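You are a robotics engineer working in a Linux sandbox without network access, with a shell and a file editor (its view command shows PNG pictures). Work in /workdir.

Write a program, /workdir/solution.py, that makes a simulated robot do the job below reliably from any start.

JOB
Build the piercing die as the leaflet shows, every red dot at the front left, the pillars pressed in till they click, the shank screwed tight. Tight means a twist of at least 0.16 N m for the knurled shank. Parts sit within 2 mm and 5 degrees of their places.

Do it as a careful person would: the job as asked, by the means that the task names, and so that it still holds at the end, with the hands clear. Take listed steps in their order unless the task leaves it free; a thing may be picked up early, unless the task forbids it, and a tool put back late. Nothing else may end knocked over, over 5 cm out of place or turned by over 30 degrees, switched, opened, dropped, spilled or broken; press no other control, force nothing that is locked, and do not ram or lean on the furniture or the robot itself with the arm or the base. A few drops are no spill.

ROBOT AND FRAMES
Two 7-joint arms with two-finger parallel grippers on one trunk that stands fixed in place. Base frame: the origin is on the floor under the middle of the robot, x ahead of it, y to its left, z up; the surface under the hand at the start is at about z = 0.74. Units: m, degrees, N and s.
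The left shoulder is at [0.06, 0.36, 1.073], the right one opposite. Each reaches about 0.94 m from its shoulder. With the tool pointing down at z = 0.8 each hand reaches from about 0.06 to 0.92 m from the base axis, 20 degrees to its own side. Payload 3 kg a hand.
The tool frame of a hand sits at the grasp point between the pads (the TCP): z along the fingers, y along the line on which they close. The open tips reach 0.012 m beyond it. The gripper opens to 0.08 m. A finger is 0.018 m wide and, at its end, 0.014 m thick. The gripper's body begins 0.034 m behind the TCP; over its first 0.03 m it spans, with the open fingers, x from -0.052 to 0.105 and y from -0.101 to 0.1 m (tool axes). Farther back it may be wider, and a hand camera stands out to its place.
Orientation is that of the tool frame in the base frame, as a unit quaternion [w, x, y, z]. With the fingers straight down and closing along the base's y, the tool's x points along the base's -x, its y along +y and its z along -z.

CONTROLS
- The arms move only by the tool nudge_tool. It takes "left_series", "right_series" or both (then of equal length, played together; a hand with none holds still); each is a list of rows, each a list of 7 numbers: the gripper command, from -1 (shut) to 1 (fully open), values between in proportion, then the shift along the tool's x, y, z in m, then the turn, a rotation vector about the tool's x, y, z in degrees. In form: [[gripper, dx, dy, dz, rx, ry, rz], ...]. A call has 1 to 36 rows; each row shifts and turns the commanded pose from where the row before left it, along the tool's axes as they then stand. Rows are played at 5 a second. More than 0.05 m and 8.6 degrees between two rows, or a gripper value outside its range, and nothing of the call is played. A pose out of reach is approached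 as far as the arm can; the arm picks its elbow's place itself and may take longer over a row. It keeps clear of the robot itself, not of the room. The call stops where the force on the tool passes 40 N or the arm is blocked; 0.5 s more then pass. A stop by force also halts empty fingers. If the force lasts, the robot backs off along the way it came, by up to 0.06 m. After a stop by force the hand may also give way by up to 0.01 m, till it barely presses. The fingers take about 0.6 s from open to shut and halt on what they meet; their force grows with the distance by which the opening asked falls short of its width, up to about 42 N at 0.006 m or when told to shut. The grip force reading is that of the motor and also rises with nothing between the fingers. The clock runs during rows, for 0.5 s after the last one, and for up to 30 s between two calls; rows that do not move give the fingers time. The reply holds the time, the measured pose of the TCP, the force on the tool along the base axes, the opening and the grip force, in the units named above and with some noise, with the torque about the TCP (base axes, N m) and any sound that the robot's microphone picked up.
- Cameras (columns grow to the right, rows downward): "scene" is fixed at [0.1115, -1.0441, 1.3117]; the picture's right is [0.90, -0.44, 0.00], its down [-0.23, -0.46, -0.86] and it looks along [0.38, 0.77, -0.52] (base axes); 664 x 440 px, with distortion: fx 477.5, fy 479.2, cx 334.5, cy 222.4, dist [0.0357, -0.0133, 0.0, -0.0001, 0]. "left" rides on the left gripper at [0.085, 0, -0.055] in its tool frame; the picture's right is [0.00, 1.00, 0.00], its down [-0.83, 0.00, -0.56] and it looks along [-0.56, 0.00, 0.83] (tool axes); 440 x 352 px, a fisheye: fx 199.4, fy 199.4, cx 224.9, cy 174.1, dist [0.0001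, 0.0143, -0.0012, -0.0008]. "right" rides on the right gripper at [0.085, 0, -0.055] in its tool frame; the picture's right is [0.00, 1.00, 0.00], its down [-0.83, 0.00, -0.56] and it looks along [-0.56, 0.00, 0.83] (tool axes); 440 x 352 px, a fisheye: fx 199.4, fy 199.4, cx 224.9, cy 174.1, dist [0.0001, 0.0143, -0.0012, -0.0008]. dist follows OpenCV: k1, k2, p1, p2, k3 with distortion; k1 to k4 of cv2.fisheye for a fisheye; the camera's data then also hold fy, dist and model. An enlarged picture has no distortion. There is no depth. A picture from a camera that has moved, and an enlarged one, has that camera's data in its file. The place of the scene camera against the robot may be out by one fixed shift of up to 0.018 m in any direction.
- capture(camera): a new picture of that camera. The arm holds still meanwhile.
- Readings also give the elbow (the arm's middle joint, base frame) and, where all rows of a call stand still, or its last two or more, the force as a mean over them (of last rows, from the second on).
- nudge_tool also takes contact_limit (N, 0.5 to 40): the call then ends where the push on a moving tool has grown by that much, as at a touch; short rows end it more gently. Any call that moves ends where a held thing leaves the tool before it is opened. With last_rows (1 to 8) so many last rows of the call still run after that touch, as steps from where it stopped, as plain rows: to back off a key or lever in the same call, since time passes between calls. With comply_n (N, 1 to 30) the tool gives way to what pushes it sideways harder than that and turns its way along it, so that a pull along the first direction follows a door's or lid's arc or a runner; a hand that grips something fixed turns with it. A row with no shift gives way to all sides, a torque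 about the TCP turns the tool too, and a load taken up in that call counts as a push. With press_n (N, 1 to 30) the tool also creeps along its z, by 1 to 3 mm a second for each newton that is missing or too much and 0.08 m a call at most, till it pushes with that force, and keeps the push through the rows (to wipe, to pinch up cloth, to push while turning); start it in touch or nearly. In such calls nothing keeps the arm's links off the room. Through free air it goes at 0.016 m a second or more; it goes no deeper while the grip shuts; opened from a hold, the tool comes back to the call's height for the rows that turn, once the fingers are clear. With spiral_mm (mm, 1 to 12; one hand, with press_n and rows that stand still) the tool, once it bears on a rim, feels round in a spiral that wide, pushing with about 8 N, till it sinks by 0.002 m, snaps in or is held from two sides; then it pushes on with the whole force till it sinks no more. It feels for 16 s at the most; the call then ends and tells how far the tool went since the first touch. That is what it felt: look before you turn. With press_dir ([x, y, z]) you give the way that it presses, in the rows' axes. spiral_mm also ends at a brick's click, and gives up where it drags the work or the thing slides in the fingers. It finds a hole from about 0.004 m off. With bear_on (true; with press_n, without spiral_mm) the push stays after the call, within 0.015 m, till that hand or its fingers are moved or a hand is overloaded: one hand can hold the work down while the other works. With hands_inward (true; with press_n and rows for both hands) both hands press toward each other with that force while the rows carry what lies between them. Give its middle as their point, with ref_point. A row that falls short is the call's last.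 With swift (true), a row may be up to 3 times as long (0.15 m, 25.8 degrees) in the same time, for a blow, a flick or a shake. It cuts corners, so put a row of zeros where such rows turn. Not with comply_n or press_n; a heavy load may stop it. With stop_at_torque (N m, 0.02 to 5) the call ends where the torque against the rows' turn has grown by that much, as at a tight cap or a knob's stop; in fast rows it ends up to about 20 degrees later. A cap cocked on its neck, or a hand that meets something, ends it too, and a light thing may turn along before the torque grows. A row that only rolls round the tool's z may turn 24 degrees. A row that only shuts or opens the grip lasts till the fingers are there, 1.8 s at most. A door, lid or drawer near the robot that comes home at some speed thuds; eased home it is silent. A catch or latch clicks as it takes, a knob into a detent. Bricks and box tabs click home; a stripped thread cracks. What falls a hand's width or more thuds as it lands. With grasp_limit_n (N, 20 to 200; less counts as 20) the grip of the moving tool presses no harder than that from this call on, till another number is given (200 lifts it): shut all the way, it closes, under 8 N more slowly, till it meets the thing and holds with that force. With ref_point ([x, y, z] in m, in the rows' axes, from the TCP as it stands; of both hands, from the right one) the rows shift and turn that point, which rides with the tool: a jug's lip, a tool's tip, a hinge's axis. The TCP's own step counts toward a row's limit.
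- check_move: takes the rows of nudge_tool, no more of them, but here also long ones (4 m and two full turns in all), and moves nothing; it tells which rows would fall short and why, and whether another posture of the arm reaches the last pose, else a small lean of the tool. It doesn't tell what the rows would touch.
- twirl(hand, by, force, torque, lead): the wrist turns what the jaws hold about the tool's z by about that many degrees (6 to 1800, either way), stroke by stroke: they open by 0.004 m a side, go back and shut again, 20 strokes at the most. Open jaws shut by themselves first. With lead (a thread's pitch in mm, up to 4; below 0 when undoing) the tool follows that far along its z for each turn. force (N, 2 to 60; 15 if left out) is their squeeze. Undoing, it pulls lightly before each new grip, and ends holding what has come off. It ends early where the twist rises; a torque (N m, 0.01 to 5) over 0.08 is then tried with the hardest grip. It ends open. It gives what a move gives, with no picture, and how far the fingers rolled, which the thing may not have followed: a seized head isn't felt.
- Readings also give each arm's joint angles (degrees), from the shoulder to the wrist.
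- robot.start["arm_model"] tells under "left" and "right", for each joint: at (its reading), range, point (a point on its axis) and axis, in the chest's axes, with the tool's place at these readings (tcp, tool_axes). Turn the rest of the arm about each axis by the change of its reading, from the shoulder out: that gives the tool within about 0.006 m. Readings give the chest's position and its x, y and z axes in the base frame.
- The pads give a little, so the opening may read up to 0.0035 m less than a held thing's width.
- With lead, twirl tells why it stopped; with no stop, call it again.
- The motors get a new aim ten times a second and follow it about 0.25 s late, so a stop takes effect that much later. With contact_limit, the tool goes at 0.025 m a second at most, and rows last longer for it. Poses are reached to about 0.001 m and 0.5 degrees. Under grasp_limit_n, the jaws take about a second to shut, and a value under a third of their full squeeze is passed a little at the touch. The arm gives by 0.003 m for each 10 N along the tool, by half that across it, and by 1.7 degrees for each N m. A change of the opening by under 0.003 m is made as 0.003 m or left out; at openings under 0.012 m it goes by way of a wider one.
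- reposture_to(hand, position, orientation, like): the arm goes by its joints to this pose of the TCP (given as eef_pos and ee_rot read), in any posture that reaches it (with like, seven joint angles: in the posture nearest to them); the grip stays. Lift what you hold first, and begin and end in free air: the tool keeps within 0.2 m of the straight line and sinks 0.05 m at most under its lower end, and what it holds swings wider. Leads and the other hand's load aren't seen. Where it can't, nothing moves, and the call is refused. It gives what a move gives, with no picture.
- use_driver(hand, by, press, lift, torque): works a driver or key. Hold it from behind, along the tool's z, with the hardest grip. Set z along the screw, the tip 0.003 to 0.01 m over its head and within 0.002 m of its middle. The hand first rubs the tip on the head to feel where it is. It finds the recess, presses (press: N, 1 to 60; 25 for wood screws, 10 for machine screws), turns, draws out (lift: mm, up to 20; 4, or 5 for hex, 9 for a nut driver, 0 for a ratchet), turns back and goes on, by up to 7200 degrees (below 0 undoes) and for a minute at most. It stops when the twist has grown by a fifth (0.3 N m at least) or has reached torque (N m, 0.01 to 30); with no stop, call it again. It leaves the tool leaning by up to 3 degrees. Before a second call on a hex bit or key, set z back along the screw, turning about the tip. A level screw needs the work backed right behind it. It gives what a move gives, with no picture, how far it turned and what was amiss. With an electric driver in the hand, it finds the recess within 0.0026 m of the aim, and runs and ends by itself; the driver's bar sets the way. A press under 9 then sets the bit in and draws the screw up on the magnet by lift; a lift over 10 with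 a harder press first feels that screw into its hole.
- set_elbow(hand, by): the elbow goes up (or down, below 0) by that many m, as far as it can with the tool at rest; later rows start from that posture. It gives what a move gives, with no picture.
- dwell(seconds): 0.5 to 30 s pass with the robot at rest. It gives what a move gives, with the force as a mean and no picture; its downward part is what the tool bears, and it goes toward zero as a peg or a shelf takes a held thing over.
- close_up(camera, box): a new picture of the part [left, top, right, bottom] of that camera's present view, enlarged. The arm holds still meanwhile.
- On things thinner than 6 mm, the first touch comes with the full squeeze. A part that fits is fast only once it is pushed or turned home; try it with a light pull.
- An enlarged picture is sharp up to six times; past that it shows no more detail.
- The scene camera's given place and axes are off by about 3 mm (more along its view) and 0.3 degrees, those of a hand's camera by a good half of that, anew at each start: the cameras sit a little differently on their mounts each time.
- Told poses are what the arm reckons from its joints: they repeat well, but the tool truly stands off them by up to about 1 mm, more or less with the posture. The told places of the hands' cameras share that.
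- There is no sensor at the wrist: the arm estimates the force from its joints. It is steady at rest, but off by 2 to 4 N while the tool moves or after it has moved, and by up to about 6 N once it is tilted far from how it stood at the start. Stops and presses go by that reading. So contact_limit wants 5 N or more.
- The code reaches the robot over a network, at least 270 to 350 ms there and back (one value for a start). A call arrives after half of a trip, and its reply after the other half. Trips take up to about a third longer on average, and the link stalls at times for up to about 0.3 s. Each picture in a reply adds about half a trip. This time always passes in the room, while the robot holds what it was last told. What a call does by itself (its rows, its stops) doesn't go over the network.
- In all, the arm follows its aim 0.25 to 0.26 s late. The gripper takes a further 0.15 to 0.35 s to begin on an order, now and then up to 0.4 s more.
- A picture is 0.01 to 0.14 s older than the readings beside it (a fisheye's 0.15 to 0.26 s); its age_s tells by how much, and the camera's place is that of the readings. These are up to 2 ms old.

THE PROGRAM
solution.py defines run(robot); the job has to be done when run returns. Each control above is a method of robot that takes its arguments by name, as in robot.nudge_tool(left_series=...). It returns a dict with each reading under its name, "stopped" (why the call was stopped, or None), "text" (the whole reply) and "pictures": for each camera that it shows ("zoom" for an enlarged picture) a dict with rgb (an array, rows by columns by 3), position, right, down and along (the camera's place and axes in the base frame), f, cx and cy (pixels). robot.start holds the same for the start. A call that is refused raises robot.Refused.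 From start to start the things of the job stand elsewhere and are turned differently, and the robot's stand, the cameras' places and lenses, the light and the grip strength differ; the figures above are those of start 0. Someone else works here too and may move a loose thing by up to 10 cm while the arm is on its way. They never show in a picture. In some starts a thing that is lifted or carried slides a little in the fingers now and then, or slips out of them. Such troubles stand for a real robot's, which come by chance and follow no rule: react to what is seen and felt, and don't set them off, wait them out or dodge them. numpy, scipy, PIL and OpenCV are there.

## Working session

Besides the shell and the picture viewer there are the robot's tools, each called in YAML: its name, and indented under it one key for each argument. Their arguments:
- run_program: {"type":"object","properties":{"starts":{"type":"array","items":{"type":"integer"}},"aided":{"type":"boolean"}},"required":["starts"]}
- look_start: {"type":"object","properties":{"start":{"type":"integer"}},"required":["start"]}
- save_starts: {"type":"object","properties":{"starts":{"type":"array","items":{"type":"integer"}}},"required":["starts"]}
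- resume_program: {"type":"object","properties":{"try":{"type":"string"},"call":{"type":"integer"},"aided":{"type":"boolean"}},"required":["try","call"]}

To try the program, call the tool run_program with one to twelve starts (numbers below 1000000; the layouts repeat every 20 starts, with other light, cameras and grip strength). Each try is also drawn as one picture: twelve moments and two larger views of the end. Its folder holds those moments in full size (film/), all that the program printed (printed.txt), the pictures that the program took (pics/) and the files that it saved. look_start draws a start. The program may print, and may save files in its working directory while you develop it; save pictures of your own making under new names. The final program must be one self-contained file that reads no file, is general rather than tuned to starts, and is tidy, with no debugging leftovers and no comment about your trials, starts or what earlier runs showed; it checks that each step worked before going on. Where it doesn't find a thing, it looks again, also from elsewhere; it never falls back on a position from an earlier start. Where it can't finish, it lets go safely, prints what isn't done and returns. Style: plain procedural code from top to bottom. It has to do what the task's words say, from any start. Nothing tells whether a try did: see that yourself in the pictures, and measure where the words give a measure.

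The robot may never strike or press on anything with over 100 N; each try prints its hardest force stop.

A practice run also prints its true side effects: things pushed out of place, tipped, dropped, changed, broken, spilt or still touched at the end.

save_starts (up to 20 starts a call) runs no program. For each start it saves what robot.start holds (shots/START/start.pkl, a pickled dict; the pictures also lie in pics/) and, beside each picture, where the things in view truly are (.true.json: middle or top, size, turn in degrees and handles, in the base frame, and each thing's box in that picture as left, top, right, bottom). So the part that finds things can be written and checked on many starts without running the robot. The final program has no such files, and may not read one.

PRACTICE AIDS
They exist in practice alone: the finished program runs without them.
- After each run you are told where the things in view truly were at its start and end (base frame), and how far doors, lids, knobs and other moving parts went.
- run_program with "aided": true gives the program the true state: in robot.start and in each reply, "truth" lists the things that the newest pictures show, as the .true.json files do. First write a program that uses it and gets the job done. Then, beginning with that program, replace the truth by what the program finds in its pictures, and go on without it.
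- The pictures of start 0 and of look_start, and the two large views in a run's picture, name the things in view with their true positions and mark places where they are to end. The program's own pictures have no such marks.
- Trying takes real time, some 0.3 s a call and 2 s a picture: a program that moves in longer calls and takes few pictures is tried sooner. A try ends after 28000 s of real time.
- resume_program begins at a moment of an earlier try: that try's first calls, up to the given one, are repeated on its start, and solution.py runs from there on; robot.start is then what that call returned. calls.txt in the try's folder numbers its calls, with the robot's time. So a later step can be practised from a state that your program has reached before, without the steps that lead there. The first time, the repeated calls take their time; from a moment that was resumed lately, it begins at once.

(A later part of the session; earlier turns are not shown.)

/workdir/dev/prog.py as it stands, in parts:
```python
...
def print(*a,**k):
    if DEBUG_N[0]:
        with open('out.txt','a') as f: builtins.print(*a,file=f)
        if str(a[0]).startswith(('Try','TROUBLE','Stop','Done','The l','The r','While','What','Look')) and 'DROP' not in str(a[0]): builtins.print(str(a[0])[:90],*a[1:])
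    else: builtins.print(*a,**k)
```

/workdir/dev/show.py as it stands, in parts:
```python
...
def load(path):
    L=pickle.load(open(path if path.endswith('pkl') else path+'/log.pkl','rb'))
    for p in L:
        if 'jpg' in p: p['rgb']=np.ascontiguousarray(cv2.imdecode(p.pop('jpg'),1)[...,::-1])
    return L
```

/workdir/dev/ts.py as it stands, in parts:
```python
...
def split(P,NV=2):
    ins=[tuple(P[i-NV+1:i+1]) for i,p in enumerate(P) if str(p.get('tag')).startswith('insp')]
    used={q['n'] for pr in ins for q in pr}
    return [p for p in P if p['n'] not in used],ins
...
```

```bash
cd /workdir/dev; cat s8c.py m_f.py; cat s8.py
```

```text
# ---------------------------------------------------------------- the job

# For each step of the leaflet: the part, its seat's x, y and z on the lower shoe, and the height at which it enters.
STEPS = ([("dowel", x, y, 12, 24) for x, y, _ in DOWEL_HOLES] + [("die block", 0, 0, 24, 40)]
         + [(size + " button", x, 0, 24, 40) for size, x in zip(SIZES, ROW)]
         + [("pillar", x, 0, 6, 24) for x in (-76, 76)] + [("collar", x, 0, 24, 136) for x in (-76, 76)]
         + [("stripper plate", 0, 0, 54, 136)] + [("spring", x, 0, 62, 136) for x in (-76, 76)]
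         + [("punch plate", 0, 0, 94, 136)] + [(size + " punch", x, 0, 58, 104) for size, x in zip(SIZES, ROW)]
         + [("upper shoe", 0, 0, 104, 136), ("shank", 0, 0, 125.5, 137)])


def rise_for(step):
    return (step[4] - step[3] + 25) * MM


def plan_step(step, things):
    plans = [plan_for(thing, [seat_of(step)], rise_for(step)) for thing in things]
    return min(filter(None, plans), key=lambda plan: plan["cost"], default=None)


def free_spots(thing, on_its_side=False):
    """A few poses on the bench that have room round them and are handy for the arms that will have to go there."""
    x, y = known("lower shoe")[0]["pose"][:2, 3]
    carrier = next((hand for hand in SIDE if ARM[hand]["held"] is thing), nearer_hand(thing["pose"][1, 3]))
    skin, spots, chosen = skin_of(thing["solids"], 12 * MM), [], []
    hand_points = apply(side_grips(thing)[0][1], BODY_SKIN[::3]) if on_its_side else skin[:0]
    for place in [(x + dx, y + dy) for dx in np.arange(-0.19, 0.12, 0.02) for dy in np.arange(-0.51, 0.52, 0.03)]:
        hand = nearer_hand(place[1])
        away = {hand: norm(place - ARM[hand]["points"][0][:2]) for hand in SIDE}
        awkward = abs(away[hand] - 0.5) + 5 * max(0, away[carrier] - 0.64, away[nearer_hand(y)] - 0.64)
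        if on_its_side:
            middle = heading(hand, shift(*place)) - 45 * SIDE[hand]
            poses = [lying(thing["kind"], *place, middle + yaw) for yaw in (-75, 75)]
        else:
            poses = [standing(*place, yaw) for yaw in ((0,) if thing["round"] else (-90, 0))]
        for pose in poses:
            points = apply(pose, skin)
            room = min(clearance(points, [thing], 0.07), 0.015 + clearance(apply(pose, hand_points), [thing], 0.07))
            edge = from_the_edge(points)
            if room > 0.025 and edge > 0 and norm(place - thing.get("stood", thing["pose"])[:2, 3]) > 0.04:
                spots.append((awkward - 4 * room - 2 * min(edge, 0.1) + 0.1 * abs(place[1] - y), pose))
    for _, pose in sorted(spots, key=lambda entry: entry[0]):
        if len(chosen) < 6 and all(np.abs(pose - old).max() > 0.06 for old in chosen):
            chosen.append(pose)
    return chosen


def plan_aside(thing):
    """A way to move the thing to a free spot, or None."""
    return plan_for(thing, free_spots(thing), 0.05)


def neighbours_of(thing):
    """The few loose things that are near enough to hinder a hand at this one, nearest first."""
    back = inv(thing["pose"])
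    gaps = [(distance_to(thing["solids"], apply(back @ other["pose"], skin_of(other["solids"], 0.02))).min(), other)
            for other in THINGS if other["state"] == "loose" and other is not thing]
    return [other for gap, other in sorted(gaps, key=lambda entry: entry[0]) if gap < 0.13][:4]


def plan_room(step):
    """A way to move aside what hinders the step's part, or else that part itself."""
    for thing in known(step[0], "loose"):
        near = neighbours_of(thing)
        for away in [[]] + [[other] for other in near] + [near[:count] for count in range(2, len(near) + 1)]:
            for other in away:
                other["state"] = "held"
            helps = plan_aside(thing) if not away else plan_step(step, [thing]) or plan_aside(thing)
            for other in away:
                other["state"] = "loose"
            plan = helps and (plan_aside(away[-1]) if away else helps)
            if plan:
                return plan
    return None


def in_the_way(step):
    """The loose parts of other steps that lie where this one's part is to go."""
    points = apply(seat_of(step), skin_of(SHAPES[step[0]]["solids"], 6 * MM))
    return [thing for thing in THINGS if thing["state"] == "loose" and thing["kind"] != step[0]
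            and clearance(points, [other for other in THINGS if other is not thing]) < 5 * MM]


def back_off():
    """Raise the empty hands from whatever they were doing."""
    for hand, arm in ARM.items():
        if not arm["held"]:
            if arm["aim"][2, 3] < 1.0:
                if arm["gap"] < READ[hand + "_width"] + 4 * MM and READ[hand + "_width"] > 4 * MM:
                    set_gap(hand, READ[hand + "_width"] + 10 * MM)
                move(hand, lifted(arm["aim"], 1.02 - arm["aim"][2, 3]), step=0.02)
            arm["gap"] = 0.08


def is_crosswise(hand):
    """Whether the held part's axis lies across the fingers."""
    return ARM[hand]["held"]["round"] and ARM[hand]["grip"][2, 2] > -0.66


def put_aside(hand):
    """Put the held part on a free spot; a plate that is held on its edge leaning, so that it comes to lie flat."""
    thing = ARM[hand]["held"]
    lean = shift(z=thing["width"] / 4) @ turn("x", -30) if thing["edgewise"] else np.eye(4)
    way = way_from_grip(hand, [spot @ lean for spot in free_spots(thing, is_crosswise(hand))], 0.05)
    if not way:
        raise Trouble(f"there is no room to put the {thing['kind']} down")
    set_down(hand, way[0])


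def drop_gently(hand):
    """Lower the held part till it touches what is under it, and let go."""
    arm = ARM[hand]
    height = corners_of(arm["held"])[:, 2].min() - TABLE
    move(hand, lifted(arm["aim"], -height), step=0.005, contact_limit=7)
    arm["held"]["state"] = "loose"
    let_go(hand)


def is_home(thing, seat):
    """Whether a part that only has to rest in its seat does so."""
    off = inv(seat) @ thing["pose"]
    return (thing["kind"] not in ("pillar", "shank") and norm(off[:3, 3]) < 2 * MM and tilt_of(off) < 3
            and (thing["round"] or abs(yaw_of(off)) < 3))


def go_on_with(step):
    """Do the next thing that the step needs. Returns whether the step is done."""
    for hand, arm in ARM.items():
        if arm["held"]:
            park(OTHER[hand])
            if is_crosswise(hand) or arm["held"]["overturned"]:
                if arm["held"]["edgewise"] or not hand_over(hand):
                    put_aside(hand)
                return False
            is_due = arm["held"]["kind"] == step[0] and arm["misses"] < 2
            way = is_due and way_from_grip(hand, [seat_of(step)], rise_for(step))
            if way:
                put(hand, step, *way)
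            else:
                put_aside(hand)
            return bool(way)
    things = known(step[0], "loose")
    for thing in LOST:
        if not thing.get("sought") or (thing["kind"] == step[0] and not things):
            DEBUG_state("search")  # DEBUG
            search(thing)
            return False
    for thing in things:
        if is_home(thing, seat_of(step)):
            thing.update(state="fitted", pose=seat_of(step))
            return True
    hindrances = in_the_way(step)
    plan = plan_aside(hindrances[0]) if hindrances else plan_step(step, things) or plan_room(step)
    if plan:
        take(plan)
        return False
    for thing in hindrances[:1] or things:
        plan = plan_drag(thing)
        if plan:
            drag(thing, *plan)
            return False
        plan = next(filter(None, map(plan_aside, neighbours_of(thing))), None)
        if plan:
            take(plan)
            return False
    for thing in hindrances[:1] or things:
        thing.pop("stood", None)
        lose(thing)
    raise Trouble(f"there is no way to grip the {step[0]}")


def do_step(step):
    """Go on with a step till it is done, trying again after a trouble. Raises if it can't be done."""
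    DEBUG_state(STEPS.index(step))  # DEBUG
    troubles = 0
    for _ in range(60):
        try:
            DEBUG_step[0] = STEPS.index(step)  # DEBUG
            if troubles < 7 and go_on_with(step):
                return
            if any(thing.get("sought") and thing["kind"] == step[0] for thing in LOST) and not known(step[0], "loose"):
                troubles += 4
        except (Trouble, ROBOT.Refused) as trouble:
            troubles += 1
            print(f"Trying again, as {trouble}.")
            print("   at", READ["time"], "pic", len(DEBUG_LOG), [DEBUG_six(t["pose"]) for t in LOST])  # DEBUG
            back_off()
    raise Trouble(f"the {step[0]} could not be brought to its place")


def leave():
    """Put down what a hand still holds and take both hands away from the work."""
    for hand, arm in ARM.items():
        for action in (put_aside, drop_gently):
            try:
                if arm["held"]:
                    action(hand)
            except (Trouble, ROBOT.Refused) as trouble:
                print(f"While letting go: {trouble}.")
    back_off()
    for hand in SIDE:
        try:
            park(hand)
        except (Trouble, ROBOT.Refused) as trouble:
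            print(f"While withdrawing: {trouble}.")


def run(robot):
    """Build the die, or as much of it as can be built, and leave the hands clear."""
    robot = DEBUG_Robot(robot)  # DEBUG
    set_up(robot)
    to_do = list(STEPS)
    try:
        survey()
        while to_do:
            do_step(to_do[0])
            to_do.pop(0)
        print("The die is built.")
        print("Done", READ["time"])  # DEBUG
    except (Trouble, robot.Refused) as trouble:
        print(f"Stopping, as {trouble}. Not fitted: {', '.join(step[0] for step in to_do)}.")
    finally:
        DEBUG_dump()  # DEBUG
        leave()
# ---------------------------------------------------------------- choosing a grip

# For each part: how far down from its top the fingers may take it, and how far above its seat they may let go.
HOLDS = {"dowel": ((16, 10), 8), "button": ((18, 10), 12), "pillar": ((30,), 0), "collar": ((20, 12), 65),
         "spring": ((22, 14), 40), "punch": ((18, 10), 16), "shank": ((28,), 0), "block": ((14, 8, 4), 2),
         "plate": ((9, 7, 6), 2), "shoe": ((22, 14), 2)}
# Ways to touch something with the shut fingers: their pitch, and how far their middle is from the touching point.
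TOUCHES = [(0, 0), (0, 6), (0, -6)] + [(side * pitch, side * 9) for pitch in (12, 24, 36) for side in (1, -1)]


def tips_beyond(thing, pitch):
    """How far the fingers reach down beyond the grasp point at this pitch: their corners, or on a round part's axis."""
    c, s = np.cos(np.radians(pitch)), abs(np.sin(np.radians(pitch)))
    return (min(12 / c, 8 / (s + 1e-9)) if thing["round"] and not is_lying(thing) else 12 * c + 9 * s) * MM


def side_grips(thing):
    """Grips on a lying part. The cheap ones, across its foot, leave its top free for the other hand."""
    found = []
    foot = min(thing["height"] / 2, thing["height"] - 24 * MM)
    radius = next(solid[4] for solid in thing["solids"] if solid[3] > foot)
    for rank, beyond in enumerate((min(radius - 1.8 * MM, 11 * MM), min(radius - 3.2 * MM, 7 * MM))):
        for pitch in (0, 10, -10, 20, -20, 30, -30, 40, -40):
            reach = shift(z=beyond - tips_beyond(thing, pitch)) @ turn("y", pitch)
            ways = [(0 if pitch >= 0 else 6, foot, 0, 2 * radius, 0)]
            ways += [(6, thing["height"] / 2, yaw, 2 * radius, 0) for yaw in (0, 180)]
            if thing["height"] > 0.06:
                ways += [(4 + yaw / 45 + 50 * abs(x), foot + x, yaw, 2 * radius, 0)
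                         for x in (-0.04, -0.02, 0.02, 0.04) for yaw in (0, 180)]
            else:
                ways += [(8, thing["height"] / 2, yaw, thing["height"], x)
                         for yaw in (90, -90) for x in (0, 6 * MM, -6 * MM)]
            for cost, along, yaw, width, x in ways:
                pose = shift(z=along) @ turn("y", 90) @ turn("z", yaw) @ shift(x) @ reach
                found.append((cost + 2 * rank + (abs(pitch) / 15) ** 1.5 + 100 * abs(x), pose, width))
    return found


def top_grips(thing):
    found, slanted = [], thing["overturned"] and not thing["edgewise"]
    heavy = 50.0 if thing["round"] else {"shoe": 3.0, "block": 1.0}.get(last_word(thing), 0.5)
    offsets = (0, -5, 5) if thing["round"] else (0,) if thing["edgewise"] else (0, -11, 11, -22, 22, -33, 33)
    for rank, depth in enumerate(depth for depth in HOLDS[last_word(thing)][0] if depth * MM < thing["height"]):
        for pitch in (40,) if slanted else (0, 8, -8, 16, -16, 24, -24, 32, -32, 40, -40):
            z = thing["height"] - depth * MM + tips_beyond(thing, pitch)
            lean = 0 if slanted else (abs(pitch) / 12) ** 1.5 + 0.1 * (pitch < 0)
            cost = 3 * rank + lean + 8 * (thing["kind"] == "shank" and pitch != 0)
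            found += [(cost + heavy * (offset / 14) ** 2, tool_pose([offset * MM, 0, z], yaw, pitch), thing["width"])
                      for offset in offsets for yaw in ((0,) if thing["round"] else (0, 180))]
    return found


def grips_on(thing):
    return sorted(side_grips(thing) if is_lying(thing) else top_grips(thing), key=lambda entry: entry[0])


def spins_of(thing, pose):
    """The poses in which the thing is the same as in this one."""
    if not thing["round"]:
        return [pose]
    if abs(pose[2, 2]) > 0.5:
        return [pose @ turn("z", yaw) for yaw in range(0, 360, 15)]
    ends = [pose, flipped(thing, pose)] if last_word(thing) in EITHER_END_UP else [pose]
    return [end @ turn("z", np.degrees(np.arctan2(-end[2, 1], -end[2, 0]))) for end in ends]


def reach_cost(hand, pose, rise):
    worst = strain(hand, pose)
    worst = max([worst] + [strain(hand, lifted(pose, share * rise)) for share in (0.5, 1) if worst < 0.97])
    failures = sum(norm((pose - old)[:2, 3]) < 0.02 and norm(rotation_between(pose, old)) < 35
                   for old in ARM[hand]["failed"])
    return 3 * worst ** 2 + 3 * failures if worst < 0.97 else np.inf


def tight_cost(room, least):
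    return np.inf if room < least else 4 * (1 - min(room / (14 * MM), 1)) ** 2


def cheapest(hand, options, rise, limit):
    """Of options (cost, tool pose, ...), the cheapest once the arm's reach is counted in."""
    best = (limit,)
    for cost, pose, *rest in sorted(options, key=lambda entry: entry[0]):
        if cost < best[0]:
            cost += reach_cost(hand, pose, rise)
            best = min(best, (cost, pose, *rest), key=lambda entry: entry[0])
    return best if len(best) > 1 else None


def ways_to_take(hand, thing, grip, width, skew=0):
    """Options of cost, tool pose, gap and the thing's frame. With a skew the fingers swing a lying part round."""
    options, others = [], [other for other in THINGS if other is not thing]
    width = (width + 20 * MM * abs(np.sin(np.radians(skew)))) / np.cos(np.radians(skew))
    for frame in spins_of(thing, thing["pose"]):
        pivot = shift(*apply(frame, [0, 0, grip[2, 3]]))
        swung = pivot @ turn("z", skew) @ inv(pivot) @ frame
        if skew and clearance(apply(swung, skin_of(thing["solids"], 8 * MM)), [thing]) < 0:
            continue
        pose = swung @ grip
        for spare, cost in ((9 * MM, 0), (5.5 * MM, 1), (3 * MM, 3)):
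            points = apply(pose, hand_skin(width + 2 * spare))
            if points[:, 2].min() > TABLE + 0.5 * MM and clearance(points, skip=others) > 2.5 * MM:
                cost += tight_cost(clearance(points, [thing]), 1.5 * MM) + 0.002 * abs(polar(hand, pose)[5])
                options.append((cost + abs(skew) / 4, pose, width + 2 * spare, frame))
    return options


def ways_to_seat(hand, thing, grip, width, seat, slack=0.0):
    options = []
    off_axis = tilt_of(grip @ turn("y", 180)) > 3 or norm(grip[:2, 3]) > 3 * MM
    if thing["kind"] == "shank" and seat[2, 3] > TABLE + 0.1 and off_axis:
        return options
    in_die = seat[2, 3] > TABLE + 4 * MM and seat[2, 2] > 0.9
    deepest = HOLDS[last_word(thing)][1] if in_die else 6 * (slack > 0)
    for frame in spins_of(thing, seat):
        points = apply(frame @ grip, hand_skin(width + 8 * MM))
        for fall in (fall for fall in (*range(0, 20, 2), *range(20, 70, 4)) if fall <= deepest):
            raised = points + fall * MM * UP
            if clearance(raised, [thing]) > 1.5 * MM - slack and raised[:, 2].min() > TABLE + 0.5 * MM - slack:
                room = clearance(points + (fall + 12) * MM * UP, [thing])
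                cost = tight_cost(room, 5 * MM - slack) + 0.2 * np.sqrt(fall)
                cost += 0.002 * abs(polar(hand, frame @ grip)[5])
                options.append((cost, frame @ grip, fall * MM))
                break
    return options


def plan_for(thing, seats, rise):
    """The best way to take the thing so that it can be put at one of the seats, or None. A fallen part needs none."""
    best = {"cost": 36.0}
    skews = (0, 25, -25, 50, -50) if is_lying(thing) and thing["height"] > 0.04 else (0,)
    for skew, (cost, grip, width) in product(skews, grips_on(thing)):
        for hand in SIDE:
            own = cost + (hand == "left")
            taking = own + abs(skew) / 4 < best["cost"] and (not skew or width < 0.04) and cheapest(
                hand, ways_to_take(hand, thing, grip, width, skew), 0.09, best["cost"] - own)
            if not taking:
                continue
            seating = (0, grip, 0) if is_lying(thing) or thing["overturned"] else cheapest(
                hand, [way for seat in seats for way in ways_to_seat(hand, thing, grip, width, seat)],
                rise, best["cost"] - own - taking[0])
            if seating:
                best = {"cost": own + taking[0] + seating[0], "hand": hand, "thing": thing, "grip": grip,
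                        "width": width, "take": taking[1], "gap": taking[2], "frame": taking[3]}
    return best if "hand" in best else None


def way_from_grip(hand, seats, rise):
    """For the held part the best of these seats, turned as suits the hand, and its fall from there; or None."""
    arm = ARM[hand]
    ways = [way for seat in seats
            for way in ways_to_seat(hand, arm["held"], inv(arm["grip"]), arm["width"], seat, slack=1.2 * MM)]
    best = cheapest(hand, ways, rise, 99)
    return best and (best[1] @ arm["grip"], best[2])


def ways_to_drag(thing):
    """Where to touch a hemmed-in thing, and the shifts that slide it to where it can be gripped, shortest first."""
    start, skin = thing["pose"], apply(thing["pose"], skin_of(thing["solids"], 6 * MM))
    over_middle = thing["radius"] if is_lying(thing) else thing["solids"][:, 3].max() - thing["height"] / 2
    top, angles = middle_of(thing) + UP * over_middle, range(0, 360, 180 if is_lying(thing) else 45)
    along = start[:3, 2 if is_lying(thing) else 0] * [1, 1, 0]
    least = min(clearance(skin, [thing]), 2 * MM) - 1.5 * MM
    for length in (0.03, 0.06, 0.09, 0.13):
        ways = [apply(turn("z", angle), along / norm(along) * length) for angle in angles]
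        for way in sorted(ways, key=lambda way: -clearance(skin + way, [thing], 0.1)):
            safe = from_the_edge(skin + way) >= min(from_the_edge(skin), 0)
            if safe and all(clearance(skin + share * way, [thing]) > least for share in np.linspace(0.1, 1, 10)):
                thing["pose"] = shift(*way) @ start
                freed = any(ways_to_take("right", thing, grip, width)
                            for cost, grip, width in grips_on(thing) if cost < 6.5)
                thing["pose"] = start
                if freed:
                    yield top, way


def plan_drag(thing):
    """The hand, the pose for its shut finger tips and the shift that frees the thing; or None."""
    for top, way in ways_to_drag(thing):
        for hand in (nearer_hand(top[1]), OTHER[nearer_hand(top[1])]):
            options = []
            for (pitch, tip), yaw in product(TOUCHES, range(0, 360, 30)):
                pose = tool_pose(top, yaw, pitch) @ shift(tip * MM, 0, -12 * MM)
                room = min(clearance(apply(pose, hand_skin(0)) + share * way, [thing]) for share in (0, 0.5, 1))
                if room > 1.5 * MM:
                    cost = tight_cost(room, 0) + abs(pitch) / 6 + abs(tip) / 6
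                    options.append((cost + reach_cost(hand, shift(*way) @ pose, 0), pose))
            best = cheapest(hand, options, 0.05, 99)
            if best:
                return hand, best[1], way
    return None


def second_grips(hand):
    """The grips on the held part's top that this hand's fingers leave free, with their costs, in its tool frame."""
    arm = ARM[hand]
    thing, skin = arm["held"], hand_skin(arm["held"]["width"] + 14 * MM)
    if thing["overturned"]:
        groups = [[(cost / 9, flipped(thing, arm["grip"]) @ grip) for cost, grip, _ in top_grips(face_up(thing))
                   if grip[2, 0] > 0.5]]
    else:
        groups = [[(0, arm["grip"] @ tool_pose([0, 0, thing["height"] + (12 - depth) * MM], yaw))
                   for yaw in range(0, 360, 20)]
                  for depth in (26, 20, 16, 13, 11, 9, 7) if depth <= HOLDS[last_word(thing)][0][0]]
    grips = []
    for group in groups:
        if len(grips) < 6:
            grips = [(cost, pose) for cost, pose in group
                     if distance_to(hand_solids(arm["width"]), apply(pose, skin)).min() > 2.5 * MM]
    return grips


def plan_meeting(hand):
    """Poses for the hand that holds a fallen part and for the other one to take it by its top, or None."""
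    other, grips, skin = OTHER[hand], second_grips(hand), hand_skin(ARM[hand]["held"]["width"] + 14 * MM)
    x = known("lower shoe")[0]["pose"][0, 3]
    for z in np.arange(0.82, 1.05, 0.02):
        options = []
        for back, y, yaw, pitch in product((0.1, 0.14), (0, -0.07, 0.07), (90, 70), (-45, -55)):
            pose = tool_pose([max(x - back, 0.52 - back), y, z], -SIDE[hand] * yaw, pitch)
            if room_for(hand, pose) > 15 * MM and strain(hand, pose) < 0.5:
                for cost, grip in grips:
                    ends = [pose @ grip, pose @ grip @ shift(z=-0.06)]
                    points = np.vstack([apply(end, skin) for end in ends])
                    if min(clearance(points), points[:, 2].min() - TABLE) > 15 * MM:
                        options.append((cost + 0.002 * abs(polar(other, ends[0])[5] + 45 * SIDE[other]), ends[0], pose))
        best = cheapest(other, options, 0.04, 0.9 + 2 * ARM[hand]["held"]["overturned"])
        if best:
            return best[2], best[1]
    return None
```

```bash
cd /workdir; cat runs/043_start701/pics/006_zoom.json; ls runs/043_start701/pics | wc -l; cat > /tmp/tl.py <<'E'
import json,glob,sys,numpy as np,os
fs=sorted(glob.glob(sys.argv[1]+'/pics/*_zoom.json'),key=lambda f:int(os.path.basename(f).split('_')[0]))
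calls={int(l.split()[0]):l.strip() for l in open(sys.argv[1]+'/calls.txt')}
for f in fs:
    d=json.load(open(f)); n=int(os.path.basename(f).split('_')[0])
    p=np.array(d['position']);a=np.array(d['along'])
    t=(0.77-p[2])/a[2] if a[2]<-0.05 else 0
    print(n,calls.get(n-1,'')[:30],p.round(3),(p+t*a).round(3)[:2],round(d.get('f',0)))
E
python3 /tmp/tl.py runs/043_start701 > /tmp/tl701.txt; wc -l /tmp/tl701.txt; awk 'NR>60' /tmp/tl701.txt | head -200
```

```text
{"position": [0.5157, -0.2009, 1.1389], "right": [-0.0015, 1.0, 0.0017], "down": [0.9126, 0.0008, 0.4088], "along": [0.4088, 0.0021, -0.9126], "f": 353.7, "cx": 220.0, "cy": 454.8, "age_s": 0.171}1916
955 /tmp/tl701.txt
169 168 356.1 s close_up [ 0.55  -0.038  0.896] [0.548 0.024] 546
170 169 363.2 s nudge_tool [ 0.55  -0.038  0.896] [0.548 0.024] 184
172 171 364.2 s close_up [ 0.55  -0.037  0.843] [ 0.548 -0.001] 466
175 174 370.9 s nudge_tool [ 0.55  -0.037  0.832] [ 0.548 -0.006] 408
180 179 378.6 s close_up [ 0.575 -0.113  0.894] [ 0.575 -0.174] 408
181 180 379.1 s close_up [ 0.575 -0.113  0.894] [ 0.575 -0.174] 253
183 182 381.3 s close_up [ 0.576 -0.113  0.878] [ 0.575 -0.166] 408
184 183 381.9 s close_up [ 0.576 -0.113  0.878] [ 0.575 -0.166] 227
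199 198 408.4 s close_up [ 0.575 -0.114  0.884] [ 0.575 -0.169] 480
201 200 412.6 s nudge_tool [ 0.575 -0.113  0.934] [ 0.574 -0.194] 613
203 202 415.6 s nudge_tool [ 0.4   -0.213  0.892] [ 0.473 -0.17 ] 1467
205 204 417.8 s close_up [ 0.4   -0.213  0.892] [ 0.473 -0.17 ] 300
207 206 426.8 s nudge_tool [ 0.399 -0.214  0.841] [ 0.441 -0.19 ] 1464
210 209 429.5 s nudge_tool [ 0.399 -0.214  0.815] [ 0.426 -0.198] 1034
213 212 432.3 s nudge_tool [ 0.493 -0.187  0.877] [ 0.562 -0.168] 1005
214 213 433.7 s nudge_tool [ 0.493 -0.187  0.877] [ 0.562 -0.168] 581
216 215 436.6 s nudge_tool [ 0.493 -0.187  0.862] [ 0.552 -0.171] 1009
217 216 438.1 s nudge_tool [ 0.493 -0.187  0.862] [ 0.552 -0.171] 524
229 228 460.6 s nudge_tool [ 0.492 -0.188  0.88 ] [ 0.564 -0.169] 1370
231 230 462.9 s close_up [ 0.492 -0.188  0.93 ] [ 0.596 -0.16 ] 1467
234 233 469.9 s close_up [ 0.313 -0.463  0.917] [ 0.355 -0.487] 1467
235 234 470.4 s close_up [ 0.313 -0.463  0.917] [ 0.355 -0.487] 321
237 236 472.7 s close_up [ 0.312 -0.463  0.865] [ 0.339 -0.479] 1467
240 239 476.6 s nudge_tool [ 0.312 -0.463  0.837] [ 0.331 -0.474] 950
243 242 481.0 s nudge_tool [ 0.575 -0.255  0.898] [ 0.574 -0.213] 907
244 243 482.5 s nudge_tool [ 0.575 -0.255  0.898] [ 0.574 -0.213] 583
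246 245 485.4 s nudge_tool [ 0.575 -0.256  0.883] [ 0.575 -0.219] 906
248 247 489.2 s nudge_tool [ 0.575 -0.256  0.883] [ 0.575 -0.219] 523
257 256 505.0 s nudge_tool [ 0.575 -0.256  0.903] [ 0.576 -0.212] 1352
259 258 507.4 s close_up [ 0.575 -0.256  0.953] [ 0.576 -0.196] 1467
262 261 514.2 s close_up [ 0.369 -0.236  0.894] [ 0.449 -0.215] 1344
263 262 514.7 s close_up [ 0.369 -0.236  0.894] [ 0.449 -0.215] 289
265 264 516.9 s close_up [ 0.369 -0.236  0.841] [ 0.416 -0.224] 1279
268 267 520.8 s nudge_tool [ 0.368 -0.236  0.815] [ 0.398 -0.228] 919
271 270 525.1 s nudge_tool [ 0.574 -0.299  0.878] [ 0.575 -0.226] 905
272 271 526.5 s nudge_tool [ 0.574 -0.299  0.878] [ 0.575 -0.226] 566
274 273 529.5 s nudge_tool [ 0.575 -0.299  0.86 ] [ 0.575 -0.238] 906
275 274 531.2 s nudge_tool [ 0.575 -0.299  0.86 ] [ 0.575 -0.238] 502
287 286 553.6 s close_up [ 0.575 -0.3    0.879] [ 0.575 -0.226] 1216
289 288 558.7 s nudge_tool [ 0.575 -0.3    0.928] [ 0.575 -0.193] 1467
291 290 561.4 s nudge_tool [0.557 0.057 1.003] [0.666 0.169] 984
292 291 568.8 s nudge_tool [0.557 0.057 1.003] [0.666 0.169] 801
294 293 569.7 s close_up [0.555 0.058 0.951] [0.643 0.145] 733
298 297 574.3 s nudge_tool [0.554 0.058 0.913] [0.624 0.127] 476
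301 300 578.7 s nudge_tool [ 0.502 -0.155  0.954] [ 0.609 -0.092] 469
302 301 580.1 s nudge_tool [ 0.502 -0.155  0.954] [ 0.609 -0.092] 1038
304 303 583.0 s nudge_tool [ 0.501 -0.156  0.937] [ 0.601 -0.099] 470
305 304 584.5 s nudge_tool [ 0.501 -0.156  0.937] [ 0.601 -0.099] 960
321 320 623.8 s nudge_tool [ 0.5   -0.156  0.93 ] [ 0.596 -0.1  ] 561
323 322 626.9 s nudge_tool [ 0.5   -0.155  0.98 ] [ 0.626 -0.083] 855
325 324 629.6 s close_up [0.55  0.108 0.991] [0.691 0.249] 866
327 326 636.6 s nudge_tool [0.55  0.11  0.941] [0.659 0.218] 671
330 329 639.4 s nudge_tool [0.55  0.108 0.9  ] [0.634 0.193] 446
334 333 643.5 s nudge_tool [ 0.487 -0.289  0.94 ] [ 0.634 -0.249] 435
335 334 645.0 s nudge_tool [ 0.487 -0.289  0.94 ] [ 0.635 -0.249] 873
337 336 647.9 s nudge_tool [ 0.487 -0.289  0.924] [ 0.623 -0.253] 435
338 337 649.4 s nudge_tool [ 0.487 -0.289  0.924] [ 0.623 -0.253] 823
357 356 692.5 s nudge_tool [ 0.485 -0.29   0.918] [ 0.615 -0.255] 518
359 358 696.8 s close_up [ 0.485 -0.29   0.968] [ 0.659 -0.244] 757
361 360 700.8 s close_up [ 0.639 -0.074  0.898] [ 0.702 -0.011] 1236
362 361 703.4 s nudge_tool [ 0.639 -0.074  0.898] [ 0.702 -0.011] 927
365 364 707.6 s nudge_tool [ 0.641 -0.073  0.845] [ 0.676 -0.037] 1086
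368 367 721.2 s close_up [ 0.64  -0.074  0.817] [ 0.663 -0.052] 744
371 370 724.0 s close_up [ 0.502 -0.156  0.975] [ 0.62  -0.086] 726
372 371 724.5 s close_up [ 0.502 -0.156  0.975] [ 0.62  -0.086] 653
374 373 727.9 s nudge_tool [ 0.5   -0.156  0.958] [ 0.613 -0.091] 725
375 374 729.4 s nudge_tool [ 0.5   -0.156  0.958] [ 0.613 -0.091] 584
398 397 776.3 s close_up [ 0.502 -0.155  0.931] [ 0.596 -0.1  ] 1349
400 399 780.1 s close_up [ 0.502 -0.155  0.981] [ 0.626 -0.084] 1467
404 403 785.9 s nudge_tool [0.515 0.343 0.874] [0.64  0.343] 984
406 405 791.9 s close_up [0.516 0.343 0.822] [0.578 0.343] 1008
409 408 794.6 s close_up [0.516 0.343 0.791] [0.541 0.343] 677
413 412 799.9 s nudge_tool [ 0.508 -0.197  0.95 ] [ 0.664 -0.349] 715
414 413 801.4 s nudge_tool [ 0.508 -0.197  0.95 ] [ 0.664 -0.349] 584
416 415 804.3 s nudge_tool [ 0.506 -0.197  0.935] [ 0.647 -0.338] 726
417 416 805.8 s nudge_tool [ 0.506 -0.197  0.935] [ 0.647 -0.338] 534
438 437 845.4 s close_up [ 0.507 -0.198  0.904] [ 0.62 -0.31] 1233
440 439 849.3 s close_up [ 0.507 -0.198  0.954] [ 0.661 -0.351] 1430
445 444 865.3 s nudge_tool [ 0.4   -0.141  0.874] [ 0.409 -0.071] 381
447 446 868.5 s close_up [ 0.4   -0.14   0.824] [ 0.405 -0.104] 346
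450 449 871.3 s close_up [ 0.4   -0.14   0.809] [ 0.404 -0.114] 305
453 452 875.1 s nudge_tool [ 0.575 -0.297  0.966] [ 0.575 -0.163] 306
454 453 876.6 s nudge_tool [ 0.575 -0.297  0.966] [ 0.575 -0.163] 252
456 455 879.5 s nudge_tool [ 0.575 -0.296  0.95 ] [ 0.576 -0.173] 305
457 456 881.0 s nudge_tool [ 0.575 -0.296  0.95 ] [ 0.576 -0.173] 227
482 481 930.5 s close_up [ 0.575 -0.296  0.891] [ 0.576 -0.213] 344
484 483 933.0 s nudge_tool [ 0.575 -0.296  0.941] [ 0.576 -0.18 ] 415
486 485 933.9 s close_up [ 0.63  -0.635  0.898] [ 0.705 -0.679] 1153
488 487 937.2 s nudge_tool [ 0.628 -0.637  0.846] [ 0.674 -0.662] 1037
492 491 943.1 s nudge_tool [ 0.63  -0.638  0.816] [ 0.657 -0.653] 712
496 495 949.8 s nudge_tool [ 0.501 -0.155  0.976] [ 0.621 -0.086] 709
497 496 951.7 s nudge_tool [ 0.501 -0.155  0.976] [ 0.621 -0.086] 654
499 498 955.3 s nudge_tool [ 0.502 -0.155  0.96 ] [ 0.612 -0.092] 705
500 499 957.2 s nudge_tool [ 0.502 -0.155  0.96 ] [ 0.612 -0.092] 581
520 519 995.9 s nudge_tool [ 0.501 -0.155  0.929] [ 0.593 -0.101] 1070
522 521 996.8 s close_up [ 0.5   -0.154  0.979] [ 0.622 -0.084] 1393
524 523 1000.1 s nudge_tool [ 0.719 -0.515  0.9  ] [ 0.794 -0.471] 1162
526 525 1003.0 s nudge_tool [ 0.718 -0.515  0.846] [ 0.763 -0.489] 1038
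529 528 1007.4 s nudge_tool [ 0.719 -0.515  0.817] [ 0.747 -0.499] 714
532 531 1012.5 s nudge_tool [ 0.492 -0.287  0.974] [ 0.628 -0.25 ] 685
533 532 1014.4 s nudge_tool [ 0.492 -0.287  0.974] [ 0.628 -0.25 ] 590
535 534 1017.7 s nudge_tool [ 0.493 -0.287  0.958] [ 0.618 -0.253] 683
536 535 1019.1 s nudge_tool [ 0.493 -0.287  0.958] [ 0.618 -0.253] 528
556 555 1055.3 s nudge_tool [ 0.493 -0.287  0.93 ] [ 0.597 -0.259] 1046
558 557 1057.5 s nudge_tool [ 0.493 -0.287  0.979] [ 0.63 -0.25] 1349
560 559 1063.3 s close_up [ 0.427 -0.406  0.9  ] [ 0.427 -0.449] 334
561 560 1066.8 s nudge_tool [ 0.427 -0.406  0.9  ] [ 0.427 -0.449] 257
563 562 1070.5 s nudge_tool [ 0.427 -0.406  0.849] [ 0.426 -0.432] 256
566 565 1081.4 s nudge_tool [ 0.426 -0.405  0.832] [ 0.426 -0.426] 220
569 568 1094.6 s nudge_tool [ 0.575 -0.133  0.989] [ 0.576 -0.205] 221
570 569 1100.5 s nudge_tool [ 0.575 -0.133  0.989] [ 0.576 -0.205] 234
572 571 1101.4 s close_up [ 0.576 -0.134  0.974] [ 0.575 -0.2  ] 221
573 572 1103.6 s nudge_tool [ 0.576 -0.134  0.974] [ 0.575 -0.2  ] 207
599 598 1160.6 s nudge_tool [ 0.576 -0.133  0.955] [ 0.575 -0.193] 270
601 600 1163.6 s nudge_tool [ 0.575 -0.133  1.004] [ 0.575 -0.209] 367
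603 602 1166.3 s nudge_tool [ 0.597 -0.061  0.923] [ 0.701 -0.061] 1256
604 603 1166.7 s close_up [ 0.597 -0.061  0.923] [ 0.701 -0.061] 587
606 605 1173.3 s close_up [ 0.596 -0.061  0.872] [ 0.665 -0.061] 1084
610 609 1187.2 s nudge_tool [ 0.596 -0.061  0.844] [ 0.647 -0.061] 737
613 612 1200.8 s close_up [ 0.405 -0.01   0.875] [0.455 0.04 ] 778
618 617 1218.4 s nudge_tool [ 0.76  -0.175  0.922] [ 0.659 -0.148] 1272
624 623 1238.0 s nudge_tool [ 0.673 -0.154  1.136] [ 0.836 -0.152] 352
625 624 1238.4 s close_up [ 0.673 -0.153  1.137] [ 0.836 -0.152] 438
627 626 1241.4 s close_up [ 0.693 -0.233  1.14 ] [ 0.858 -0.234] 1017
629 628 1244.4 s close_up [ 0.563 -0.154  1.139] [ 0.729 -0.155] 1303
633 632 1267.6 s nudge_tool [ 0.638 -0.098  1.141] [ 0.804 -0.096] 1151
635 634 1272.4 s nudge_tool [ 0.677 -0.186  1.139] [ 0.843 -0.184] 366
636 635 1278.1 s nudge_tool [ 0.677 -0.186  1.139] [ 0.843 -0.184] 494
638 637 1292.8 s nudge_tool [ 0.543 -0.154  1.139] [ 0.708 -0.153] 353
639 638 1297.7 s nudge_tool [ 0.543 -0.154  1.139] [ 0.708 -0.153] 440
642 641 1303.7 s nudge_tool [ 0.618 -0.05   1.138] [ 0.784 -0.048] 359
643 642 1307.2 s nudge_tool [ 0.618 -0.05   1.138] [ 0.784 -0.048] 463
645 644 1308.0 s close_up [ 0.673 -0.284  1.14 ] [ 0.84  -0.283] 354
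646 645 1311.8 s nudge_tool [ 0.673 -0.284  1.14 ] [ 0.84  -0.283] 441
648 647 1316.3 s close_up [ 0.692 -0.229  1.138] [ 0.858 -0.23 ] 1011
650 649 1321.1 s nudge_tool [ 0.563 -0.15   1.138] [ 0.728 -0.151] 1301
652 651 1326.9 s close_up [ 0.637 -0.093  1.139] [ 0.804 -0.092] 1143
654 653 1332.9 s nudge_tool [ 0.682 -0.251  1.139] [ 0.847 -0.252] 1059
656 655 1339.8 s close_up [ 0.571 -0.168  1.139] [ 0.736 -0.169] 1306
658 657 1347.0 s nudge_tool [ 0.645 -0.109  1.139] [ 0.811 -0.109] 1147
661 660 1350.4 s close_up [ 0.591 -0.243  1.138] [ 0.757 -0.243] 901
663 662 1353.9 s close_up [ 0.46  -0.163  1.139] [ 0.627 -0.163] 1187
666 665 1357.6 s close_up [ 0.591 -0.083  1.139] [ 0.76  -0.082] 902
668 667 1361.0 s nudge_tool [ 0.591 -0.248  1.14 ] [ 0.755 -0.249] 852
670 669 1361.9 s close_up [ 0.46  -0.168  1.138] [ 0.626 -0.166] 1121
672 671 1372.5 s nudge_tool [ 0.591 -0.087  1.139] [ 0.757 -0.088] 847
674 673 1373.4 s close_up [ 0.592 -0.204  1.139] [ 0.758 -0.205] 843
676 675 1376.6 s close_up [ 0.461 -0.125  1.139] [ 0.627 -0.126] 1121
678 677 1380.0 s nudge_tool [ 0.59  -0.045  1.139] [ 0.758 -0.043] 843
681 680 1383.7 s nudge_tool [ 0.591 -0.295  1.139] [ 0.757 -0.295] 905
683 682 1384.5 s close_up [ 0.461 -0.215  1.14 ] [ 0.626 -0.214] 1187
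685 684 1389.9 s close_up [ 0.592 -0.135  1.139] [ 0.756 -0.134] 907
688 687 1395.0 s nudge_tool [ 0.593 -0.291  1.138] [ 0.759 -0.293] 838
690 689 1401.4 s nudge_tool [ 0.461 -0.211  1.14 ] [ 0.625 -0.21 ] 1126
693 692 1404.8 s close_up [ 0.59  -0.129  1.136] [ 0.754 -0.13 ] 844
696 695 1413.1 s nudge_tool [0.421 0.112 1.139] [0.587 0.112] 353
697 696 1413.5 s close_up [0.421 0.112 1.139] [0.587 0.112] 440
701 700 1418.9 s close_up [0.422 0.311 1.14 ] [0.589 0.312] 354
702 701 1424.4 s nudge_tool [0.422 0.311 1.14 ] [0.589 0.312] 442
705 704 1427.6 s close_up [0.622 0.412 1.138] [0.787 0.413] 353
706 705 1429.8 s nudge_tool [0.622 0.412 1.138] [0.787 0.413] 439
709 708 1436.4 s close_up [0.622 0.212 1.138] [0.789 0.214] 351
710 709 1439.0 s nudge_tool [0.622 0.212 1.138] [0.789 0.214] 439
713 712 1442.4 s close_up [0.606 0.022 1.138] [0.771 0.023] 358
714 713 1454.6 s nudge_tool [0.606 0.022 1.138] [0.771 0.023] 446
717 716 1457.9 s close_up [ 0.42  -0.69   1.138] [ 0.589 -0.687] 351
718 717 1460.6 s nudge_tool [ 0.42  -0.69   1.138] [ 0.589 -0.687] 439
720 719 1472.3 s nudge_tool [ 0.422 -0.488  1.139] [ 0.586 -0.489] 354
721 720 1472.6 s close_up [ 0.422 -0.488  1.139] [ 0.586 -0.489] 440
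723 722 1475.6 s close_up [ 0.421 -0.289  1.138] [ 0.586 -0.287] 352
724 723 1478.2 s nudge_tool [ 0.421 -0.289  1.138] [ 0.586 -0.287] 440
726 725 1494.7 s nudge_tool [ 0.421 -0.089  1.139] [ 0.587 -0.09 ] 354
727 726 1500.6 s nudge_tool [ 0.421 -0.089  1.139] [ 0.587 -0.09 ] 440
731 730 1511.9 s nudge_tool [ 0.621 -0.189  1.138] [ 0.787 -0.188] 353
732 731 1512.2 s close_up [ 0.621 -0.189  1.138] [ 0.787 -0.188] 440
734 733 1517.2 s nudge_tool [ 0.621 -0.388  1.139] [ 0.786 -0.389] 354
735 734 1520.1 s nudge_tool [ 0.621 -0.388  1.139] [ 0.786 -0.389] 441
737 736 1521.0 s close_up [ 0.621 -0.589  1.139] [ 0.787 -0.589] 353
738 737 1524.0 s nudge_tool [ 0.621 -0.589  1.139] [ 0.787 -0.589] 440
740 739 1529.1 s close_up [ 0.588 -0.766  1.138] [ 0.754 -0.765] 365
741 740 1529.7 s close_up [ 0.588 -0.766  1.138] [ 0.754 -0.765] 454
743 742 1540.5 s nudge_tool [ 0.68  -0.232  1.139] [ 0.846 -0.232] 1059
745 744 1541.4 s close_up [ 0.57  -0.149  1.139] [ 0.736 -0.149] 1303
747 746 1549.5 s reposture_to [ 0.644 -0.092  1.139] [ 0.81  -0.091] 1149
749 748 1552.1 s close_up [ 0.683 -0.262  1.139] [ 0.849 -0.261] 1059
751 750 1555.5 s nudge_tool [ 0.572 -0.18   1.138] [ 0.74 -0.18] 1301
753 752 1556.4 s close_up [ 0.645 -0.119  1.139] [ 0.812 -0.119] 1149
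755 754 1559.6 s close_up [ 0.688 -0.248  1.138] [ 0.854 -0.247] 1106
757 756 1564.6 s nudge_tool [ 0.597 -0.163  1.139] [ 0.763 -0.162] 1303
759 758 1571.1 s close_up [ 0.651 -0.11   1.138] [ 0.817 -0.109] 1195
761 760 1574.5 s nudge_tool [ 0.688 -0.223  1.139] [ 0.854 -0.222] 1106
763 762 1575.4 s close_up [ 0.596 -0.136  1.139] [ 0.762 -0.135] 1308
765 764 1578.6 s close_up [ 0.652 -0.086  1.139] [ 0.818 -0.085] 1191
767 766 1582.0 s nudge_tool [ 0.591 -0.242  1.14 ] [ 0.756 -0.244] 908
769 768 1583.0 s close_up [ 0.461 -0.163  1.139] [ 0.628 -0.163] 1187
771 770 1586.0 s close_up [ 0.59  -0.083  1.138] [ 0.757 -0.083] 901
774 773 1592.5 s close_up [ 0.59  -0.248  1.139] [ 0.757 -0.248] 844
776 775 1595.3 s close_up [ 0.461 -0.168  1.139] [ 0.627 -0.167] 1123
778 777 1597.9 s close_up [ 0.591 -0.087  1.139] [ 0.757 -0.087] 846
780 779 1604.9 s close_up [ 0.591 -0.205  1.139] [ 0.757 -0.205] 847
```

```bash
cd /workdir; python3 - <<'E'
from PIL import Image, ImageDraw
ns=[603,604,606,610,613,618]
ims=[Image.open(f'runs/043_start701/pics/{n:03d}_zoom.png').convert('RGB') for n in ns]
W=sum(i.width for i in ims[:3]);H=max(i.height for i in ims)
o=Image.new('RGB',(max(W,sum(i.width for i in ims[3:])),2*H))
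for r in range(2):
    x=0
    for n,i in zip(ns[3*r:3*r+3],ims[3*r:3*r+3]):
        ImageDraw.Draw(i).text((4,4),str(n),fill=(255,255,0));o.paste(i,(x,r*H));x+=i.width
o.save('/tmp/m.png');print(o.size)
E
sed -n 598,622p runs/043_start701/calls.txt; grep -n "small punch" -A6 runs/044_start701/out.txt | head -60
```

```text
(1320, 880)
598 1160.6 s nudge_tool
599 1161.0 s close_up
600 1163.6 s nudge_tool
601 1163.9 s close_up
602 1166.3 s nudge_tool
603 1166.7 s close_up
604 1173.0 s nudge_tool
605 1173.3 s close_up
606 1176.0 s nudge_tool
607 1176.3 s close_up
608 1181.2 s nudge_tool
609 1187.2 s nudge_tool
610 1187.5 s close_up
611 1200.4 s nudge_tool
612 1200.8 s close_up
613 1203.4 s nudge_tool
614 1203.7 s close_up
615 1206.4 s nudge_tool
616 1206.8 s close_up
617 1218.4 s nudge_tool
618 1218.8 s close_up
619 1221.5 s nudge_tool
620 1221.8 s close_up
621 1224.5 s nudge_tool
622 1224.8 s close_up
4:stock [] [('lower shoe', [0.575, -0.189], 0.58), ('leaflet', [0.769, -0.164], np.float32(0.86)), ('punch plate', [0.426, -0.462], 0.68), ('die block', [0.546, 0.039], 0.67), ('upper shoe', [0.511, -0.424], 0.62), ('stripper plate', [0.415, -0.034], 0.55), ('collar', [0.701, -0.014], 0.59), ('collar', [0.612, 0.343], 0.58), ('spring', [0.703, -0.679], 0.51), ('spring', [0.793, -0.473], 0.5), ('shank', [0.616, -0.548], 0.69), ('pillar', [0.615, 0.173], 0.5), ('pillar', [0.615, 0.117], 0.48), ('rack', [0.616, -0.474], 0.75), ('rack', [0.615, 0.095], 0.7), ('dowel', [0.616, 0.017], 0.61), ('dowel', [0.616, 0.063], 0.58), ('large button', [0.451, -0.214], 0.63), ('small button', [0.474, -0.17], 0.62), ('medium button', [0.37, -0.496], 0.62), ('medium punch', [0.677, -0.154], 0.59), ('small punch', [0.682, -0.062], 0.59), ('large punch', [0.367, -0.445], 0.51)]
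5-take dowel right cost 2.8 grip [ 0.  0. 24.] pitch -0 yaw 30 gap 30 t=183 pic 40
6-  look 0.71 [-0.38  0.59  0.13  0.    0.   -0.  ]
7-  neighbour die block 0.66 [0.72 0.5 ]
8-  neighbour collar 0.54 [-0.23  0.05]
9-  neighbour dowel 0.66 [-0.2   0.85]
10:  neighbour small punch 0.66 [-0.47 -0.14]
11-  look 0.47 [ 0.17  0.15 -0.37  0.    0.   -0.  ]
12-  hold 0.58 [-0.17 -0.18 -0.39  0.    0.02 -0.  ] 0.0109
13-put ('dowel', -44, -15, 12, 24) right 30 0.002 218.3 44
14-  hold 0.6 [ 0.3   0.01 -0.19  0.    0.11  0.  ] 0.0109
15-  die 0.55 [-0.21 -0.09  0.27  0.    0.   -0.11]
16-  hold 0.54 [ 0.07 -0.02 -0.03  0.    0.   -0.  ] 0.0109
--
210:  neighbour small punch 0.35 [-0.94  0.15]
211-  look 0.52 [-0.14 -0.08  0.35  0.    0.   -0.  ]
212-  ripple 85 0.011
213-  hold 0.64 [ 0.06 -0.19 -0.21 -0.    0.13 -0.  ] 0.0289
214-put ('collar', -76, 0, 24, 136) right 30 0.06 664.4 129
215-  hold 0.63 [-0.04 -0.    0.03  0.01 -0.02 -0.  ] 0.0289
216-  die 0.63 [-0.03 -0.16  0.13  0.    0.   -0.14]
--
399:take small punch right cost 0.7 grip [ 0.  0. 50.] pitch -0 yaw -0 gap 34 t=1090 pic 181
400-  size [1.18, 0.1, 0.08]
401-  look 0.51 [-1.07  0.36  0.18  0.    0.    0.  ]
402-  neighbour medium punch 0.55 [-1.16  0.15]
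403-  size [0.98, 0.08, 0.05]
404-  look 0.49 [ 0.04 -0.16 -0.01  0.    0.    0.  ]
405-  hold 0.5 [-0.16 -0.13 -0.15 -0.36 -0.05 -0.  ] 0.0152
406:put ('small punch', -24, 0, 58, 104) right 45 0.01 1109.7 185
407-  hold 0.62 [ 0.04 -0.02  0.07 -0.19 -0.15 -0.  ] 0.0152
408-  die 0.59 [ 0.49 -0.35  0.11  0.    0.   -0.03]
409-  hold 0.61 [ 0.03 -0.03  0.04 -0.01  0.06 -0.  ] 0.0152
410-  die 0.56 [ 0.55 -0.42  0.31  0.    0.   -0.05]
411-   in 47.5 [0. 0. 0.] [-0.4  0.2 47.1]
412-   in 46.3 [-2.4  2.3 -0.8] [-0.4 -0.  46. ]
--
430:  after small punch 0.57 [-0.15  0.52 -0.18]
431-take medium punch right cost 1.2 grip [ 0.  0. 50.] pitch -0 yaw 165 gap 36 t=1155 pic 191
432-  size [0.21, 0.76, 0.11]
433-  look 0.4 [ 0.74 -0.51  0.06  0.    0.    0.  ]
434-  size [0.19, 0.72, 0.09]
435-  look 0.4 [-0.14  0.12  0.27  0.    0.    0.  ]
436-  hold 0.43 [-0.19 -0.14  0.17 -0.05 -0.01 -0.  ] 0.0172
```

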